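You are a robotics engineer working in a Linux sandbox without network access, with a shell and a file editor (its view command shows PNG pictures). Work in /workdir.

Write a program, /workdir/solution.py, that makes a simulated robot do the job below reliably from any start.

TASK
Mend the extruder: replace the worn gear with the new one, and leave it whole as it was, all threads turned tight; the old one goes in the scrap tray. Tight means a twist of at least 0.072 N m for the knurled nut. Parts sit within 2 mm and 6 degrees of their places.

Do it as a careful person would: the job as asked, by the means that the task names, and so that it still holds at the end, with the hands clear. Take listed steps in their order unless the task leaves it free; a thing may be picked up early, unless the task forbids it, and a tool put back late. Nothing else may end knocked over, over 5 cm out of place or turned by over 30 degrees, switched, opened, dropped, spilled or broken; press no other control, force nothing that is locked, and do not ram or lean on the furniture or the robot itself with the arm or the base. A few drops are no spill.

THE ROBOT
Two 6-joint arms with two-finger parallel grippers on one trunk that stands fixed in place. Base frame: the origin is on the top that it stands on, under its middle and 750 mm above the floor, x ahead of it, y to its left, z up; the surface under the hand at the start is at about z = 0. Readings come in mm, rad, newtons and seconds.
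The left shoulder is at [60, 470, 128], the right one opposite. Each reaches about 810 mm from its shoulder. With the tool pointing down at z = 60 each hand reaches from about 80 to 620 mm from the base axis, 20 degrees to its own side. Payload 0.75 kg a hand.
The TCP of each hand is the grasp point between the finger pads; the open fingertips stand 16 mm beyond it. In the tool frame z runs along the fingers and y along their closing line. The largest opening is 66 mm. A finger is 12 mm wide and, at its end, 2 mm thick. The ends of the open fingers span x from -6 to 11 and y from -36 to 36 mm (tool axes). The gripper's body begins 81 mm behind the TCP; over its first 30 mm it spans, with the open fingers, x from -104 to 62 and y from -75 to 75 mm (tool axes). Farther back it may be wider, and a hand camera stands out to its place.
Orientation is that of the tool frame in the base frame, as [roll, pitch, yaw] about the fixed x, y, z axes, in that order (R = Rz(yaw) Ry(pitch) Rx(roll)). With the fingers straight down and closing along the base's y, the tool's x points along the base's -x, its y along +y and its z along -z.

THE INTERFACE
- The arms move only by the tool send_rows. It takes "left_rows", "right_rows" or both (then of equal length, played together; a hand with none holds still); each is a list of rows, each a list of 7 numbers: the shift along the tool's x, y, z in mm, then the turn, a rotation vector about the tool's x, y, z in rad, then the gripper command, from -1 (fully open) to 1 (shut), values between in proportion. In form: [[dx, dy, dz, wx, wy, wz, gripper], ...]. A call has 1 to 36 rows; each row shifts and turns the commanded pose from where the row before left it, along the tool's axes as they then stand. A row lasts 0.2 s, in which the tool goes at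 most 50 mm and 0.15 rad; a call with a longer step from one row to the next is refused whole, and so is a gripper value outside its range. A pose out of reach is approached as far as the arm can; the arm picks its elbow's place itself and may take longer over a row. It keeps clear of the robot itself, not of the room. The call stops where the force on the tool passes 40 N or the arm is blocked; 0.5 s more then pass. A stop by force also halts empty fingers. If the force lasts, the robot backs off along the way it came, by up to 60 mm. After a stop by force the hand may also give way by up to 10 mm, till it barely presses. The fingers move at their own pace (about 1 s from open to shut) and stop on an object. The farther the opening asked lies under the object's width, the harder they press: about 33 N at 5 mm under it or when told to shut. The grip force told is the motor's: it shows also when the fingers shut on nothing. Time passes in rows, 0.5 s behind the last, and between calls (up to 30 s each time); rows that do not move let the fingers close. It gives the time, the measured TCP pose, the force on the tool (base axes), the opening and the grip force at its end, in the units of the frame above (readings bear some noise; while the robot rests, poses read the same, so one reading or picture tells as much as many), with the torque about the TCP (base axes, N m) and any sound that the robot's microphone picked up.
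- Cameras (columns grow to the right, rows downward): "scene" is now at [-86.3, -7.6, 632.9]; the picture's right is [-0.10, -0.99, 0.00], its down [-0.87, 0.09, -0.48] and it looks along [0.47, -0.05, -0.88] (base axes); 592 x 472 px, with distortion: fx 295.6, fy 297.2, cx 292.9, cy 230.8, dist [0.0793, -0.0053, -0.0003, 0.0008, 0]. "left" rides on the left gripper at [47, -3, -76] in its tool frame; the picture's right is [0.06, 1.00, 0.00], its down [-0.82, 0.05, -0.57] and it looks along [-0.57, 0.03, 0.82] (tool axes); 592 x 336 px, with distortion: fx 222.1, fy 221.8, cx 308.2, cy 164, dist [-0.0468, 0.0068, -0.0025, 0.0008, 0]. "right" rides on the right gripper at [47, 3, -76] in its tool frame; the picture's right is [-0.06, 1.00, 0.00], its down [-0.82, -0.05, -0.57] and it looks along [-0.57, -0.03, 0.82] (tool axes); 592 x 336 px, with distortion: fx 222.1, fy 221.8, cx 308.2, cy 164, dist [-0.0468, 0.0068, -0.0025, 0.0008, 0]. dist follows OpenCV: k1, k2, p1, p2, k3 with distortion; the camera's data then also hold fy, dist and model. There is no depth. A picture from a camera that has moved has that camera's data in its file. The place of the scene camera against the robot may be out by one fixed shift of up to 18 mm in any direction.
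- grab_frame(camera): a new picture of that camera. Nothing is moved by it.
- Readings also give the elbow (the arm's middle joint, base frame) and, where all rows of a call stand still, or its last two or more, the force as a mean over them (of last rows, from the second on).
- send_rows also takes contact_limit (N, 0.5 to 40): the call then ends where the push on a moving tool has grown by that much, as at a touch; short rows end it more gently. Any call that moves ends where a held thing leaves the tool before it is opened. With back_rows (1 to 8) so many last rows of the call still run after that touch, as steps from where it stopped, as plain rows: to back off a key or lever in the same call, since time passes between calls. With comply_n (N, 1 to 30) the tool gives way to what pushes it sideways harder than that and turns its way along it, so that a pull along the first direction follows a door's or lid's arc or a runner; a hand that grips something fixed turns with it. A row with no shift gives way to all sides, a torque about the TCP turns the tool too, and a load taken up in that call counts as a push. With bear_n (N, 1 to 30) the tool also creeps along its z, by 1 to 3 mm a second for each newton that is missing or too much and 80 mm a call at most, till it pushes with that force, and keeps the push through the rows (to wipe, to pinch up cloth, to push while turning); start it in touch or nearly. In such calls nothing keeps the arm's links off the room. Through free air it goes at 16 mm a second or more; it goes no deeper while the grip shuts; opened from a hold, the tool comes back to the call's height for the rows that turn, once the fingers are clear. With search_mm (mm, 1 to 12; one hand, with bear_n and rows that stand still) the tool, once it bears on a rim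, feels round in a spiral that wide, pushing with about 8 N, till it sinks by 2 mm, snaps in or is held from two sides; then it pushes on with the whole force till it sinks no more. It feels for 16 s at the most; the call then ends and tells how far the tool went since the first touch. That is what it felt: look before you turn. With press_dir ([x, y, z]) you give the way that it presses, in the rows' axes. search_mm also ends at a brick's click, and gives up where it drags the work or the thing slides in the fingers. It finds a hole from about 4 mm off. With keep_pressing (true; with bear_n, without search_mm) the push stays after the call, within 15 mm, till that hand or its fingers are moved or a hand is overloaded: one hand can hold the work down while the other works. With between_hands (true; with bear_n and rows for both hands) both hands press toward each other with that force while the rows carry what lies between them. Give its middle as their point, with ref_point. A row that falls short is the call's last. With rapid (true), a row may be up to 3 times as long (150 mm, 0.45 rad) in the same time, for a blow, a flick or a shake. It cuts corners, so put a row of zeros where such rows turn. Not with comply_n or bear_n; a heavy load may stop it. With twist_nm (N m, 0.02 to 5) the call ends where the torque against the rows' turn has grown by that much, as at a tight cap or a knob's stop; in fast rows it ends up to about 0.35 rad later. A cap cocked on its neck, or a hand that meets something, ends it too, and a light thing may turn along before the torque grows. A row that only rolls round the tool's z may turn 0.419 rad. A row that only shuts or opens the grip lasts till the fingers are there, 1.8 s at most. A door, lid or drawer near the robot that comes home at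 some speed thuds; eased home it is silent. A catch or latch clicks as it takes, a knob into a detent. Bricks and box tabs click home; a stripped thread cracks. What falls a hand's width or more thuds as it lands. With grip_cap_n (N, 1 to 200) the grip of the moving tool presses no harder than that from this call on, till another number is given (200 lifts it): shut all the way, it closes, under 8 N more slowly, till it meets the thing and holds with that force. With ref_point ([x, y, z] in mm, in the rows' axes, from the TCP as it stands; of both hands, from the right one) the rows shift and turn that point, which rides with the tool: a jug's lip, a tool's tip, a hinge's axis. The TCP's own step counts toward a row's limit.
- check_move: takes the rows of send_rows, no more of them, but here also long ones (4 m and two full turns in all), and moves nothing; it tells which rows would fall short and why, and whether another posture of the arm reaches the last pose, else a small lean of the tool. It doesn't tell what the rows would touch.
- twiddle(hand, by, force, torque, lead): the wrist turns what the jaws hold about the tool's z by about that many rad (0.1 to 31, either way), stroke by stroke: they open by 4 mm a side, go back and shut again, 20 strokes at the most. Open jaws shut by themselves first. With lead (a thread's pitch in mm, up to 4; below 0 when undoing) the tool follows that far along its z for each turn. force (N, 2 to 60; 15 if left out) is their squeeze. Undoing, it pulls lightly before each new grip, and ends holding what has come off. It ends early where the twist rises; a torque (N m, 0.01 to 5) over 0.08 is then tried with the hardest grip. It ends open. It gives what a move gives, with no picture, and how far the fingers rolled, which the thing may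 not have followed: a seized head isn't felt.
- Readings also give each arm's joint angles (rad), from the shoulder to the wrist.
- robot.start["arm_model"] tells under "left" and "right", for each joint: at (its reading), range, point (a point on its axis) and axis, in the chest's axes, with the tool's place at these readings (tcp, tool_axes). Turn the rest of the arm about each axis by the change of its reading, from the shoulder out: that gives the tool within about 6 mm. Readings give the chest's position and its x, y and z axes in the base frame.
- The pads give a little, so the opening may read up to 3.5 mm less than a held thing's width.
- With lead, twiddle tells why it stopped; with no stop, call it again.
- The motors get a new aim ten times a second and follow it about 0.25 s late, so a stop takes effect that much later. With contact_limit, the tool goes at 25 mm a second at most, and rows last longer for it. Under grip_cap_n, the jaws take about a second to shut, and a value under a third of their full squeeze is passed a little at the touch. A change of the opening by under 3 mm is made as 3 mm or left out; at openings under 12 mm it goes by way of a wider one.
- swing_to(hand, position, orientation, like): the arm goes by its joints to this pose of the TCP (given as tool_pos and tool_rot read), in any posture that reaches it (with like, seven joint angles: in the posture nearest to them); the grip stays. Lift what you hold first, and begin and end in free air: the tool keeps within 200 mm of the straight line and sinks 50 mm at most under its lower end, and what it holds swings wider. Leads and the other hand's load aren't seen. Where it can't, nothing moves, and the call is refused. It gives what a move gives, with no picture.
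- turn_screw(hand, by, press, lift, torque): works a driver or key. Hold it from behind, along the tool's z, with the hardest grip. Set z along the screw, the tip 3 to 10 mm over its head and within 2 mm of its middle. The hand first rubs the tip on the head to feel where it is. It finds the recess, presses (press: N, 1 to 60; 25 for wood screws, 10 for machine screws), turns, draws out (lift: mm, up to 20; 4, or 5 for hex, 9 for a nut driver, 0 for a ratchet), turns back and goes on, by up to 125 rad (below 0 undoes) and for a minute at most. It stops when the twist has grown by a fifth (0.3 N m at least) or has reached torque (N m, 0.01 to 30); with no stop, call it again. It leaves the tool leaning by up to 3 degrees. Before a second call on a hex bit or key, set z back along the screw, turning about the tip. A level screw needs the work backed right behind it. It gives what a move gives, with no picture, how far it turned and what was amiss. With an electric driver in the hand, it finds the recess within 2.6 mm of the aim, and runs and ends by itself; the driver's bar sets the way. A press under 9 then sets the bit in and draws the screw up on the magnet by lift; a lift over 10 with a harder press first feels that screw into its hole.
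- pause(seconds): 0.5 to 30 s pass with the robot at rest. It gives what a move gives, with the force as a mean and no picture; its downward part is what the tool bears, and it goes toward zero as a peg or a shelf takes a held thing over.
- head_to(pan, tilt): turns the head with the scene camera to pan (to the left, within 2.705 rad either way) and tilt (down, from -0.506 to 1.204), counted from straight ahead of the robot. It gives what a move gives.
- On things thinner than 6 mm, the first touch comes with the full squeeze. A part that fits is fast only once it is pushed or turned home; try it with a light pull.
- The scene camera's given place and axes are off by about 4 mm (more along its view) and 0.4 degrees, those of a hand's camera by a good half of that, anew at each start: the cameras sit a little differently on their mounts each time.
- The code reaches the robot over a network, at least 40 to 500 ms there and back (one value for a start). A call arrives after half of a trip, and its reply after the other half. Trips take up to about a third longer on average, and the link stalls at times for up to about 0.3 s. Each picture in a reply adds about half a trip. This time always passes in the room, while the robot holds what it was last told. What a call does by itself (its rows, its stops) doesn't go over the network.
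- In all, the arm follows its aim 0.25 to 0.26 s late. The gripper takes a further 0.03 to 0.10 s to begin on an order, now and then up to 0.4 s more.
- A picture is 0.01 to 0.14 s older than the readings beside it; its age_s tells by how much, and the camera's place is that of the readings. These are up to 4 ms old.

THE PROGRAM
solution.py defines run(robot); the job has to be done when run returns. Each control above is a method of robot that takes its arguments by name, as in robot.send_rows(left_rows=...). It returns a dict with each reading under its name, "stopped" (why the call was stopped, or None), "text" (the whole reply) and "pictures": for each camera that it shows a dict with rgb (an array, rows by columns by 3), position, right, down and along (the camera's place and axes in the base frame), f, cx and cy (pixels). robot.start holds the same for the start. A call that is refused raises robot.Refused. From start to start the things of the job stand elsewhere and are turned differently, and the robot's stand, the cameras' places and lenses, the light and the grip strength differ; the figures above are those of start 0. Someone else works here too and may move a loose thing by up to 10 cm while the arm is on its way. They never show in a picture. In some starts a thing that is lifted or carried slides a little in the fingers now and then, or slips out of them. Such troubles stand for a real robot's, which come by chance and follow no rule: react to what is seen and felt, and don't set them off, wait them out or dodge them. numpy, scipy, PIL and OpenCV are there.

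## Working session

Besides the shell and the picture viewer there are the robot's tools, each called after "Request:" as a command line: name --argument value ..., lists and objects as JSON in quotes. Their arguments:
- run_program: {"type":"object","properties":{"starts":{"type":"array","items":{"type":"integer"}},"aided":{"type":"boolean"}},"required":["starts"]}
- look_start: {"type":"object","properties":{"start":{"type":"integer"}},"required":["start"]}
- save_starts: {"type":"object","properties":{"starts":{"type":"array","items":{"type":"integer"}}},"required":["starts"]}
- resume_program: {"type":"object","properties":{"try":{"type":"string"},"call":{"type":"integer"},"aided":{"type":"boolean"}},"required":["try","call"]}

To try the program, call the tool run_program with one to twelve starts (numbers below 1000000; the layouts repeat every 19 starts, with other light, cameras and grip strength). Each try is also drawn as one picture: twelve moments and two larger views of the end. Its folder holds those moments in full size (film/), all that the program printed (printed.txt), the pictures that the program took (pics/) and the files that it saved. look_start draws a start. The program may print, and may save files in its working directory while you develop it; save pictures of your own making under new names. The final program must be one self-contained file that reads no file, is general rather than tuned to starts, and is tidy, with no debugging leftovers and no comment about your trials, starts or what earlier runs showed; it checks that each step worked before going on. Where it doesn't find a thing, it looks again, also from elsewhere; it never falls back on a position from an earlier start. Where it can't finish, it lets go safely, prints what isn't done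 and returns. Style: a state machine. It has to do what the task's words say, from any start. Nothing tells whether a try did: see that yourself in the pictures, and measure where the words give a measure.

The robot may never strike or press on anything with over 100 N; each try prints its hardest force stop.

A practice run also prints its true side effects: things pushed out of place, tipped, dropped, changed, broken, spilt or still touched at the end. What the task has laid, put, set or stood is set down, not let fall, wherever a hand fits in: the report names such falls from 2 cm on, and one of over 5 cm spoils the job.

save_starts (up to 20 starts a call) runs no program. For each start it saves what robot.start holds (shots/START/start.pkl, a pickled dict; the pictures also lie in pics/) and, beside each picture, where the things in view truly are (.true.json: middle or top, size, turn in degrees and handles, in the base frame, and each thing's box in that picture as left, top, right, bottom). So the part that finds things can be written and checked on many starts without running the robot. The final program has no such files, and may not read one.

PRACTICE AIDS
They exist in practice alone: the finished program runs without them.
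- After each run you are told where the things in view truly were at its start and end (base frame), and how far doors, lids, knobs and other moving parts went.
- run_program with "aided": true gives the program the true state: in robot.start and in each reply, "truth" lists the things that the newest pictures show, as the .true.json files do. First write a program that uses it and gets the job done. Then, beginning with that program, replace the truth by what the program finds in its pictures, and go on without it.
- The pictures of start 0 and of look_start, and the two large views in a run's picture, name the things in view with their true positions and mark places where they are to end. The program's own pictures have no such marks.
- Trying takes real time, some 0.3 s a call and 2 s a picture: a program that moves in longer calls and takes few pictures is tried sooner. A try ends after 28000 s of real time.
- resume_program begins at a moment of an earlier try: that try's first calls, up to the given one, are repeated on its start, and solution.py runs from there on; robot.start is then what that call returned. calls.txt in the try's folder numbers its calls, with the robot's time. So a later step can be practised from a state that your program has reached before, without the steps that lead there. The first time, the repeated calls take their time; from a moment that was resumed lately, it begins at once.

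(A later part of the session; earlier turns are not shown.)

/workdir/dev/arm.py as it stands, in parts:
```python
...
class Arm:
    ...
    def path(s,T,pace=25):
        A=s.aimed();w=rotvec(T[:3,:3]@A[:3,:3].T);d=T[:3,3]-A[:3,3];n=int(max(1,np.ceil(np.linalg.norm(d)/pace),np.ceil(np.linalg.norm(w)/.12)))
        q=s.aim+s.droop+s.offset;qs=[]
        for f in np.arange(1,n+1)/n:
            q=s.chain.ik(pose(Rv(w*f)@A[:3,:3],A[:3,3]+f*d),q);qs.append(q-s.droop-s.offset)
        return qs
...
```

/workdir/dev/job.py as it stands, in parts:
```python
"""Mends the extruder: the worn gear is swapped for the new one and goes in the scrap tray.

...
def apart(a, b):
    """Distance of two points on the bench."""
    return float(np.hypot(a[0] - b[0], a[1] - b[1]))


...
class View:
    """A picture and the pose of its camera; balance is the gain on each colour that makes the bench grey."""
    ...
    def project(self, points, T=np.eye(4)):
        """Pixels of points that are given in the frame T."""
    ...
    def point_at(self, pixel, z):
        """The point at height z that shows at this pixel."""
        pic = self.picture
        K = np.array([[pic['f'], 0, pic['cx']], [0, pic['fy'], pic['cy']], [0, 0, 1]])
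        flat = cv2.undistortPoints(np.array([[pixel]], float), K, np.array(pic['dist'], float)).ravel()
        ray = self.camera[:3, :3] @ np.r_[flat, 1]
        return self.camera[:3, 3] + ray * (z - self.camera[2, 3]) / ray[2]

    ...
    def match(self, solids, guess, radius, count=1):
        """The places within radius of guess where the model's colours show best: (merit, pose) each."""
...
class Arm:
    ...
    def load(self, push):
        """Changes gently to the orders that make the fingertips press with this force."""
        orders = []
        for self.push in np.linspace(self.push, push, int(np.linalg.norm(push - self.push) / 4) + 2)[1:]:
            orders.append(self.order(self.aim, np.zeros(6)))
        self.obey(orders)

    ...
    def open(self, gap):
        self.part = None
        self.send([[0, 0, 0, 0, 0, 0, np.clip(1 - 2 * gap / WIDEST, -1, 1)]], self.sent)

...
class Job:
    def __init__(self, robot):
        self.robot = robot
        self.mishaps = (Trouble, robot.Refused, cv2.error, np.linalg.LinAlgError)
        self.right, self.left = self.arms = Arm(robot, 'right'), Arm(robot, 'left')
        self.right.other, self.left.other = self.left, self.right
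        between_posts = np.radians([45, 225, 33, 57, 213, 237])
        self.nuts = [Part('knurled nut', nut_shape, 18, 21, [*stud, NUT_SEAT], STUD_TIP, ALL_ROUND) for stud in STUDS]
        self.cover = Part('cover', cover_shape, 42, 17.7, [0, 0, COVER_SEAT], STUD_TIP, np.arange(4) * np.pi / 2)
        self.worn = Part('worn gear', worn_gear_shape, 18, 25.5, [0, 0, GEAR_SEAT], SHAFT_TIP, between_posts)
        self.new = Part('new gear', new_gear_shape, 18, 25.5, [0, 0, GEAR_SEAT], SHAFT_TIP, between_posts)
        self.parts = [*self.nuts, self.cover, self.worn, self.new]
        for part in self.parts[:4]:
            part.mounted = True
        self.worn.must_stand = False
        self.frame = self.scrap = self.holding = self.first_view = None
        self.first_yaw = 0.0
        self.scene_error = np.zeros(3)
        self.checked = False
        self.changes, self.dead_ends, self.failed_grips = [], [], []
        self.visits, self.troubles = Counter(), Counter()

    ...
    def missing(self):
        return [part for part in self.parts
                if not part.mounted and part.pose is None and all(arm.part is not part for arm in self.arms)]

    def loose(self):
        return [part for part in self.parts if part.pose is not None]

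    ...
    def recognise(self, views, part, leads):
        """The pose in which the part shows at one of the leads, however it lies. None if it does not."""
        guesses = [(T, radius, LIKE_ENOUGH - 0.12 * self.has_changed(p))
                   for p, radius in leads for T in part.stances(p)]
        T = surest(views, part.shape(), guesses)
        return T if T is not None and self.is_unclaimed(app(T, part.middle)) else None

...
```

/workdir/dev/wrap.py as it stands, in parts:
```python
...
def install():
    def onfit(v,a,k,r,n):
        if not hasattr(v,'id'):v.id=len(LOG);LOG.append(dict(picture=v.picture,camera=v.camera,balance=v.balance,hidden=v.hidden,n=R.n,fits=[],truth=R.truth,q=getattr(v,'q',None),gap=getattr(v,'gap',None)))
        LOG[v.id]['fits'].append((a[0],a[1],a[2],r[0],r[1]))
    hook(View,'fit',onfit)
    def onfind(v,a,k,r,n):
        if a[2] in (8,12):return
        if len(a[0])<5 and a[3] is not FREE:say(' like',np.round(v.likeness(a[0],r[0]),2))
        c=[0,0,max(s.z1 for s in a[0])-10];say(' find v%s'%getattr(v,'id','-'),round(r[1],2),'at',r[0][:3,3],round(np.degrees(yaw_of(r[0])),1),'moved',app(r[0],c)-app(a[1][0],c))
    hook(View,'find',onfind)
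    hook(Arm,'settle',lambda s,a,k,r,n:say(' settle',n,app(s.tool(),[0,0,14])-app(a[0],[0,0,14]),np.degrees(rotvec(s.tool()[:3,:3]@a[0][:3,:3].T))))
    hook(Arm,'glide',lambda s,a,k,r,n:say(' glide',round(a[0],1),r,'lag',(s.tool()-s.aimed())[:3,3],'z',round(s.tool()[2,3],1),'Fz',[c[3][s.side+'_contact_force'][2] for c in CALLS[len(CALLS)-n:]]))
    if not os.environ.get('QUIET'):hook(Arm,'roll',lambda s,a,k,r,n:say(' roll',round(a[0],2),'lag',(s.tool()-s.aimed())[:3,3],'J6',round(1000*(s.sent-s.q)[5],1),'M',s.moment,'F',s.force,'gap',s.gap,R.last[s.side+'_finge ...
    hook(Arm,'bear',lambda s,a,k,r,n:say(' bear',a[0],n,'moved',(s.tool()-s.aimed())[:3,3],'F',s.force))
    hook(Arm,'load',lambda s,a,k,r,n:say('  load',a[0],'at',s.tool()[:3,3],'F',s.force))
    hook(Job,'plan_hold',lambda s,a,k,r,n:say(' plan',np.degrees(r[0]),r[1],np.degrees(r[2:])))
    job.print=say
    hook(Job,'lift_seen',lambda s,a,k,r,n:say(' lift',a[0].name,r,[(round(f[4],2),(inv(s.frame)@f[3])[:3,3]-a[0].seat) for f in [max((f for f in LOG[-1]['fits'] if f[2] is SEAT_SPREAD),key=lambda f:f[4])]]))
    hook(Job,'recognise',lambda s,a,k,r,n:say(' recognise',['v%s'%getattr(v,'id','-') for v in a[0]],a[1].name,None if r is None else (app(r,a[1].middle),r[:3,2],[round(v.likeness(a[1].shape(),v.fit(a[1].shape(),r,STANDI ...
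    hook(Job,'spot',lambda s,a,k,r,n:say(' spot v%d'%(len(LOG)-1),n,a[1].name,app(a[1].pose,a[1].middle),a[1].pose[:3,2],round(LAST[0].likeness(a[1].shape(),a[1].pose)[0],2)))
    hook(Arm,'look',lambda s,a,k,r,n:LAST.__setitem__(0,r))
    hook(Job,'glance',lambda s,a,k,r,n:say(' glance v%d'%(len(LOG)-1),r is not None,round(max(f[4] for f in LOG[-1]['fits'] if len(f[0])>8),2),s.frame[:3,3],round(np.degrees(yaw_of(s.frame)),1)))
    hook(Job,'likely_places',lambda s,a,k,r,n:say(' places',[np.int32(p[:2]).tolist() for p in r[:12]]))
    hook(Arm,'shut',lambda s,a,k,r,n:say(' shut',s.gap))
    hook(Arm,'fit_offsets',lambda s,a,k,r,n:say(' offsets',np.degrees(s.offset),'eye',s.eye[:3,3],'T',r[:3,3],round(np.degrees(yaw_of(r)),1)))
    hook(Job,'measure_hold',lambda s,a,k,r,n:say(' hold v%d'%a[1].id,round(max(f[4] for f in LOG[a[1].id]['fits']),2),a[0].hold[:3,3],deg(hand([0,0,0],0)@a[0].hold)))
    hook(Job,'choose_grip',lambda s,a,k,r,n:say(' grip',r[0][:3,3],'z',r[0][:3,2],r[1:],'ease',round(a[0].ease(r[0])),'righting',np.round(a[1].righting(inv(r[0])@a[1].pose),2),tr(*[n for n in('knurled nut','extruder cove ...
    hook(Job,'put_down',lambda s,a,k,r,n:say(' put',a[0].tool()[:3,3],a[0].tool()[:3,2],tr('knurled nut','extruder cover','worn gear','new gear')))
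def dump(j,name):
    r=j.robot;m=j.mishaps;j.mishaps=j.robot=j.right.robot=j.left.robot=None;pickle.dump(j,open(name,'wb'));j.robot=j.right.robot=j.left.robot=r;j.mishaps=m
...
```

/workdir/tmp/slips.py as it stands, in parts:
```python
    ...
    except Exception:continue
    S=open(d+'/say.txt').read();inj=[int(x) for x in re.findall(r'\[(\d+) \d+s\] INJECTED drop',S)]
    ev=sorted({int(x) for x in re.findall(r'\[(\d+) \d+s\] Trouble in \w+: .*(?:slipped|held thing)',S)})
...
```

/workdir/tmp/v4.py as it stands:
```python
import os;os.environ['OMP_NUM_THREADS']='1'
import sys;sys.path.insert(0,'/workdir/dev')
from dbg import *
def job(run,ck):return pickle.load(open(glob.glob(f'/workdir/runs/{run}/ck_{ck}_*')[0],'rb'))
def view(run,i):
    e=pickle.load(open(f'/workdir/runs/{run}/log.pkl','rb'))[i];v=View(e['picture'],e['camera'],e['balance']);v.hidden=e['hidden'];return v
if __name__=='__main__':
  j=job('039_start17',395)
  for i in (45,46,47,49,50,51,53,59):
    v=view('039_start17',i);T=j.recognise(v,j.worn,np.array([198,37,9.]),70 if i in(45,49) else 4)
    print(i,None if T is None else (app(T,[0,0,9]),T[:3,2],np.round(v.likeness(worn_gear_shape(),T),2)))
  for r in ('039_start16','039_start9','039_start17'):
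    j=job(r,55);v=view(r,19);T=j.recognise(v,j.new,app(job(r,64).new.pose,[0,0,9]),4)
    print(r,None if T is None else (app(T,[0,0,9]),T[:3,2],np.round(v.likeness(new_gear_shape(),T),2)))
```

View /workdir/tmp/a.png

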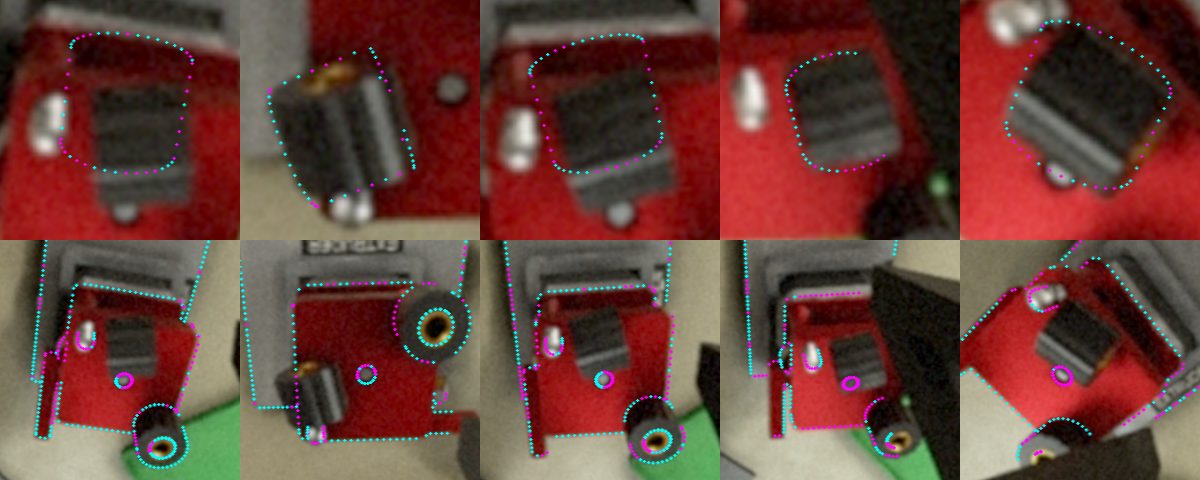

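```bash
cd /workdir/tmp; cat > mkset2.py <<'EOF'
# logged recognise calls with truth
from v4 import *
import re
IDX={'knurled nut':None,'cover':2,'worn gear':3,'new gear':4};TN={'knurled nut':'knurled nut','cover':'extruder cover','worn gear':'worn gear','new gear':'new gear'}
S=[]
for d in sorted(glob.glob('/workdir/runs/04[1-9]_*')):
    if not os.path.exists(d+'/log.pkl'):continue
    L=pickle.load(open(d+'/log.pkl','rb'));cks=sorted((int(f.split('ck_')[1].split('_')[0]),f) for f in glob.glob(d+'/ck_*'));per=Counter()
    for l in open(d+'/say.txt'):
        m=re.match(r"\[(\d+) .*recognise (\[.*?\]) (knurled nut|cover|worn gear|new gear) (None|\(array\(\[(.*?)\])",l)
        if not m or "'v-'" in m[2]:continue
        n=int(m[1]);ids=[int(x) for x in re.findall(r'\d+',m[2])];ck=[f for k,f in cks if k<=n][-1]
        if 'search' not in ck:continue
        j=pickle.load(open(ck,'rb'));part=j.missing()[0]
        got=None if m[4]=='None' else np.array(m[5].split(','),float)
        if len(ids)==1:lead=got
        known=[app(p.pose,p.middle) for p in j.loose()]+[app(j.frame,p.seat+p.middle) for p in j.parts if p.mounted]
        C=[t for i in ids for t in L[i]['truth'] or [] if t['name']==TN[m[3]] and 'centre' in t and all(np.linalg.norm(np.array(t['centre'])-k)>13 for k in known)]
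        e=L[ids[0]];v=View(e['picture'],e['camera'],e['balance']);p=None
        if C:
            p=np.array(C[0]['centre'],float);px=v.project(p)
            if not((px>25).all() and (px<v.size-25).all()) or e['hidden'][int(px[1]),int(px[0])] or np.linalg.norm(p-e['camera'][:3,3])>300:
                if len(ids)==1:p=None
        if len(ids)>1 and lead is None:continue
        pos=p is not None and (len(ids)==1 or apart(p,lead)<16)
        key=(ck,len(ids),pos);per[key]+=1
        if per[key]>(4 if len(ids)>1 or pos else 3):continue
        S.append(dict(run=d.split('/')[-1],n=n,ids=ids,ck=ck,part=j.parts.index(part),p=p,pos=pos,tilt=C[0]['tilt'] if C else None,lead=lead,upset=part.is_upset,E=[{k:L[i][k] for k in('picture','camera','balance','hidden')} for i in ids]))
print(len(S),Counter((len(s['ids']),s['pos'],s['upset']) for s in S))
pickle.dump(S,open('/workdir/tmp/set2.pkl','wb'))
EOF
python3 mkset2.py
cat > ev2.py <<'EOF'
from v4 import *
import time,job as J
from multiprocessing import Pool
S=pickle.load(open('/workdir/tmp/set2.pkl','rb'))
def one(k):
    s=S[k];rng=np.random.default_rng(k);j=pickle.load(open(s['ck'],'rb'));V=[]
    for e in s['E']:v=View(e['picture'],e['camera'],e['balance']);v.hidden=e['hidden'].copy();V.append(v)
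    j.dead_ends=[];j.changes=[];part=j.parts[s['part']];p=s['p'];t=time.time()
    if len(V)==1:
        near=p+np.r_[rng.uniform(-20,20,2),0] if s['pos'] else V[0].point_at(np.array([308,250.]),9)
        leads=j.leads(V[0],part,near)
    else:leads=[(np.r_[s['lead'][:2],s['lead'][2]-9 if part.is_round else s['lead'][2]-4.4],10)]
    T=j.recognise(V,part,leads)
    if T is None:return k,'none' if s['pos'] else 'ok',None,time.time()-t
    m=app(T,part.middle)
    if p is None or apart(m,p)>16:return k,'false',T,time.time()-t
    tilt=round(np.degrees(np.arccos(np.clip(T[2,2],-1,1)))/90);true=round(s['tilt']/90)
    return k,'ok' if tilt==true or s['part']>1 and tilt%2==true%2 else 'stance',T,time.time()-t
if __name__=='__main__':
    for a in sys.argv[1:]:exec(a)
    K=[k for k,s in enumerate(S) if s['upset']]
    R=Pool(2).map(one,K,1);pickle.dump(R,open('/workdir/tmp/res2.pkl','wb'))
    for key in sorted({(len(S[k]['ids']),S[k]['pos']) for k in K}):
        g=[r for r in R if (len(S[r[0]]['ids']),S[r[0]]['pos'])==key];print(key,dict(Counter(r[1] for r in g)),round(np.mean([r[3] for r in g]),1),[(r[0],S[r[0]]['run'][1:3]+'_'+S[r[0]]['run'][-2:],r[1][0]) for r in g if r[1]!='ok'])
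EOF
time python3 ev2.py
```

```text
301 Counter({(1, True, True): 109, (1, False, True): 63, (3, False, True): 44, (1, False, False): 43, (1, True, False): 33, (3, True, True): 9})
(1, False) {'ok': 58, 'false': 5} 0.1 [(80, '41_54', 'f'), (85, '41_54', 'f'), (220, '42_57', 'f'), (222, '42_57', 'f'), (272, '42_63', 'f')]
(1, True) {'false': 8, 'ok': 75, 'none': 26} 1.5 [(4, '41_50', 'f'), (12, '41_51', 'n'), (17, '41_51', 'n'), (19, '41_51', 'n'), (23, '41_51', 'n'), (24, '41_51', 'n'), (25, '41_51', 'n'), (29, '41_51', 'n'), (36, '41_52', 'n'), (52, '41_52', 'n'), (60, '41_53', 'n'), (62, '41_53', 'n'), (64, '41_53', 'n'), (112, '41_57', 'f'), (113, '41_57', 'f'), (114, '41_57', 'f'), (115, '41_57', 'f'), (156, '41_60', 'n'), (157, '41_60', 'n'), (161, '41_60', 'n'), (196, '42_53', 'n'), (214, '42_57', 'f'), (228, '42_58', 'f'), (245, '42_62', 'n'), (246, '42_62', 'n'), (249, '42_62', 'n'), (255, '42_62', 'n'), (257, '42_62', 'n'), (260, '42_62', 'n'), (261, '42_62', 'n'), (275, '42_63', 'n'), (276, '42_63', 'n'), (284, '42_63', 'n'), (296, '42_64', 'f')]
(3, False) {'ok': 43, 'false': 1} 1.0 [(277, '42_63', 'f')]
(3, True) {'none': 8, 'ok': 1} 0.9 [(14, '41_51', 'n'), (63, '41_53', 'n'), (268, '42_63', 'n'), (271, '42_63', 'n'), (274, '42_63', 'n'), (282, '42_63', 'n'), (287, '42_63', 'n'), (291, '42_63', 'n')]
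real	1m54.073s
user	3m41.687s
sys	0m3.225s
```

```bash
cd /workdir; wc -l src/*.py; ls tmp | head -100
```

```text
   88 src/a_head.py
  130 src/b_shapes.py
  294 src/c_view.py
  456 src/d_arm.py
 1022 src/e_job.py
 1990 total
A5.pkl
A5b.pkl
F.pkl
G.pkl
L0.pkl
L1.pkl
a.png
a1.py
a2.py
a3.py
all_a.png
all_b.png
b.png
b1.png
b2.png
c.py
cal2.py
chg.py
chg2.py
creep.py
dz.py
e1.py
e2.py
e3.py
e4.py
e42.py
e5.py
ed.py
ev2.py
evset.py
fp.pkl
fp.py
fp2.py
fp3.py
fp4.py
fr.py
fr2.py
g1.py
h.py
h2.py
h3.py
holdD.pkl
hold_eval.py
k.py
l.py
leaf.png
m.py
mkset.py
mkset2.py
n.py
nutlog.py
nutviews.pkl
nv.py
nv2.py
o.py
ov.py
p.py
r1.py
r2.py
r3.py
reg.py
res.pkl
res2.pkl
resT.pkl
s.py
s2.py
sc.py
sc2.py
sc3.py
set.pkl
set2.pkl
slide.py
slips.py
smoke.py
src_old
src_v1
src_v2
src_v3
src_v4
src_v5
src_v6
stiff.py
t.py
tr.py
v.py
v1.py
v10.py
v11.py
v12.py
v13.py
v14.py
v2.py
v3.py
v4.py
v5.py
v6.py
v7.py
v8.py
v9.py
views.py
```

```bash
cd /workdir; cat src/a_head.py src/b_shapes.py
```

```text
"""Mends the extruder: the worn gear is swapped for the new one and goes in the scrap tray.

The job is a state machine (class Job). Each state looks, acts, checks the outcome and names
the next state. Things are found by fitting small solid models to the edges in a picture.
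Lengths are in mm, angles in rad, and a pose is a 4 x 4 matrix in the base frame.
"""
from collections import Counter
from contextlib import suppress

import cv2
import numpy as np
from scipy.optimize import least_squares
from scipy.spatial.transform import Rotation


class Trouble(Exception):
    """A step did not work out; the state that it belongs to may be tried again."""


class Slipped(Trouble):
    """The part has left the fingers."""


# ---------------------------------------------------------------- poses

def turn(vector):
    return Rotation.from_rotvec(vector).as_matrix()


def rotvec(R):
    return Rotation.from_matrix(R).as_rotvec()


def pose(R=np.eye(3), p=(0, 0, 0)):
    T = np.eye(4)
    T[:3, :3], T[:3, 3] = R, p
    return T


def upright(p, yaw=0.0):
    return pose(turn([0, 0, yaw]), p)


def shift(x=0.0, y=0.0, z=0.0):
    return pose(p=(x, y, z))


def inv(T):
    return pose(T[:3, :3].T, -T[:3, :3].T @ T[:3, 3])


def app(T, points):
    return np.asarray(points) @ T[:3, :3].T + T[:3, 3]


def yaw_of(T):
    return np.arctan2(-T[0, 1], T[1, 1])


def wrap(angle):
    return (angle + np.pi) % (2 * np.pi) - np.pi


def unit(vectors):
    return vectors / np.maximum(np.linalg.norm(vectors, axis=-1, keepdims=True), 1e-9)


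def apart(a, b):
    """Distance of two points on the bench."""
    return float(np.hypot(a[0] - b[0], a[1] - b[1]))


def nudged(T, x, centre):
    """T turned by x[:3] about its own point centre, and shifted by x[3:] along its own axes."""
    R = turn(x[:3])
    return T @ pose(R, x[3:] + centre - R @ centre)


def robust_fit(residuals, x, weights, spread, reach):
    """Gauss-Newton steps on six pose numbers; spread is their prior, reach the search range in px."""
    for _ in range(3):
        r = residuals(x)
        J = np.array([(residuals(x + d) - r) / d.sum() for d in np.diag([1e-4] * 3 + [1e-2] * 3)]).T
        w = weights / (1 + (5 * r / reach) ** 2) / (reach / 3) ** 2
        x = x - np.linalg.solve(J.T @ (w[:, None] * J) + np.diag(spread ** -2.0), J.T @ (w * r) + x / spread ** 2)
    return x


# ---------------------------------------------------------------- shapes

class Solid:
    """An upright convex prism or cylinder. Paint 'any' hides things, but gives no edges itself."""

    def __init__(self, paint, z0, z1, outline=None, disc=None, wall=None, weight=1.0):
        self.paint, self.wall, self.weight = paint, wall or paint, weight
        self.z0, self.z1, self.disc = z0, z1, disc
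        if disc is not None:
            a = np.arange(20) * np.pi / 10
            outline = np.array(disc[:2]) + 1.006 * disc[2] * np.c_[np.cos(a), np.sin(a)]
        self.outline = np.array(outline, float)
        along = unit(np.roll(self.outline, -1, 0) - self.outline)
        out = np.c_[along[:, 1], -along[:, 0]]
        walls = np.c_[out, np.zeros(len(out)), -(out * self.outline).sum(1)]
        self.planes = np.vstack([walls, [0, 0, 1, -z1], [0, 0, -1, z0]])
        self.corners = np.vstack([np.c_[self.outline, np.full(len(out), z)] for z in (z0, z1)])

    def edges(self, eye):
        """Points on the edges as seen from eye, and the edges' directions there."""
        points, directions, lines = [], [], []
        if self.disc is None:
            uprights = self.outline
            for a, b in zip(self.outline, np.roll(self.outline, -1, 0)):
                lines += [(np.r_[a, z], np.r_[b, z]) for z in (self.z0, self.z1)]
        else:
            middle, radius = np.array(self.disc[:2], float), self.disc[2]
            a = np.linspace(0, 2 * np.pi, int(10 + 3 * radius), endpoint=False)
            for z in (self.z0, self.z1):
                points.append(np.c_[middle + radius * np.c_[np.cos(a), np.sin(a)], z + 0 * a])
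                directions.append(np.c_[-np.sin(a), np.cos(a), 0 * a])
            d = eye[:2] - middle
            a = np.arctan2(d[1], d[0]) + np.array([1, -1]) * np.arccos(radius / max(np.hypot(*d), radius))
            uprights = middle + radius * np.c_[np.cos(a), np.sin(a)]
        lines += [(np.r_[u, self.z0], np.r_[u, self.z1]) for u in uprights]
        for a, b in lines:
            n = max(1, int(np.linalg.norm(b - a) / 2.2))
            points.append(np.linspace(a, b, n + 2)[1:-1])
            directions.append(np.tile(unit(b - a), (n, 1)))
        return np.vstack(points), np.vstack(directions)


def box(x0, x1, y0, y1, cut=0.0):
    if not cut:
        return [[x0, y0], [x1, y0], [x1, y1], [x0, y1]]
    return [[x0 + cut, y0], [x1 - cut, y0], [x1, y0 + cut], [x1, y1 - cut],
            [x1 - cut, y1], [x0 + cut, y1], [x0, y1 - cut], [x0, y0 + cut]]


def square(half, cut):
    return box(-half, half, -half, half, cut)


# The extruder's frame stands on the bench under the shaft, x along the foot's long side.
STUDS = (np.array([15.5, 15.5]), np.array([-15.5, -15.5]))
FOOT_TOP = 10.3
PLATE_TOP = 53.3
STUD_TIP = 91.0
SHAFT_TIP = 81.0
GEAR_SEAT = 54.0
COVER_SEAT = 73.2
NUT_SEAT = 82.2
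THREAD_LENGTH = 4.5
THREAD_PITCH = 0.8
TRAY_FLOOR = 4.0


def spot_on(paint, z, x, y, radius, weight=1.0):
    return Solid(paint, z - 0.1, z + 0.05, disc=(x, y, radius), weight=weight)


def nut_shape(x=0.0, y=0.0, z=0.0):
    return [Solid('dark', z, z + 14.3, disc=(x, y, 8.5)), spot_on('ring', z + 14.3, x, y, 4.3)]


def new_gear_shape(x=0.0, y=0.0, z=0.0):
    return [Solid('brass', z + 0.5, z + 18, disc=(x, y, 8.87), wall='sheen'),
            spot_on('hole', z + 18, x, y, 2.7), spot_on('hole', z + 0.55, x, y, 2.7)]


def worn_gear_shape(x=0.0, y=0.0, z=0.0):
    return [Solid('grey', z + 6, z + 18, disc=(x, y, 8.9)),
            Solid('bright', z + 2.5, z + 6, disc=(x, y, 9.3), weight=0.5),
            Solid('grey', z, z + 2.5, disc=(x, y, 8.9), weight=0.5),
            spot_on('bore', z + 18, x, y, 3.0), spot_on('bore', z + 0.05, x, y, 3.0)]


def cover_shape(x=0.0, y=0.0, z=0.0):
    plate = Solid('red', z + 0.3, z + 8.8, np.array(square(20.9, 2)) + [x, y])
    return [plate] + [spot_on('hole', z + 8.8, x + u, y + v, 2.7, 0.3) for u, v in ((0, 0), *STUDS)]


def body_shape():
    """The extruder without the parts that come off."""
    solids = [Solid('steel', 0, FOOT_TOP, box(-45, 45, -35, 35), wall='shade', weight=0.5),
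              Solid('steel', FOOT_TOP, 18, square(26, 1.5), weight=0),
              Solid('steel', 18, 50.5, square(21, 4), weight=0),
              Solid('red', 50.5, PLATE_TOP, square(20.9, 1.8)),
              Solid('red', 55.8, 61.5, box(-43.2, -5.8, 22, 28.1), weight=0.5),
              Solid('bright', 56, 61, disc=(-3, 17, 6.45), weight=0.5),
              Solid('any', PLATE_TOP, 62, box(-33, -15, 3, 13), weight=0),
              Solid('any', PLATE_TOP, SHAFT_TIP, disc=(0, 0, 3.2), weight=0)]
    for x, y in STUDS:
        solids += [Solid('red', PLATE_TOP, COVER_SEAT, disc=(x, y, 4.05)),
                   Solid('bright', COVER_SEAT, STUD_TIP - 1, disc=(x, y, 2.5), weight=0.5)]
    return solids


SCRAP_SHAPE = [Solid('red', 0, 20, box(-50, 50, -45, 45, 3))]


def first_hits(solids, eye, rays):
    """For the rays eye + t * ray: the face met first (2k: top of solid k, 2k + 1: its wall, -1: none), and t."""
    face, depth = np.full(len(rays), -1), np.full(len(rays), np.inf)
    for k, solid in enumerate(solids):
        slope = rays @ solid.planes[:, :3].T
        slope[np.abs(slope) < 1e-9] = 1e-9
        t = -(solid.planes[:, :3] @ eye + solid.planes[:, 3]) / slope
        entries = np.where(slope < 0, t, 0)
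        enter, leave = entries.max(1), np.where(slope > 0, t, np.inf).min(1)
        hit = (enter < leave) & (enter < depth)
        face[hit], depth[hit] = 2 * k + (entries[hit, -2] < enter[hit]), enter[hit]
    return face, depth


def distance_to(solids, points):
    """About how far the nearest of the points stays from the solids."""
    return min((points @ solid.planes[:, :3].T + solid.planes[:, 3]).max(1).min() for solid in solids)
```

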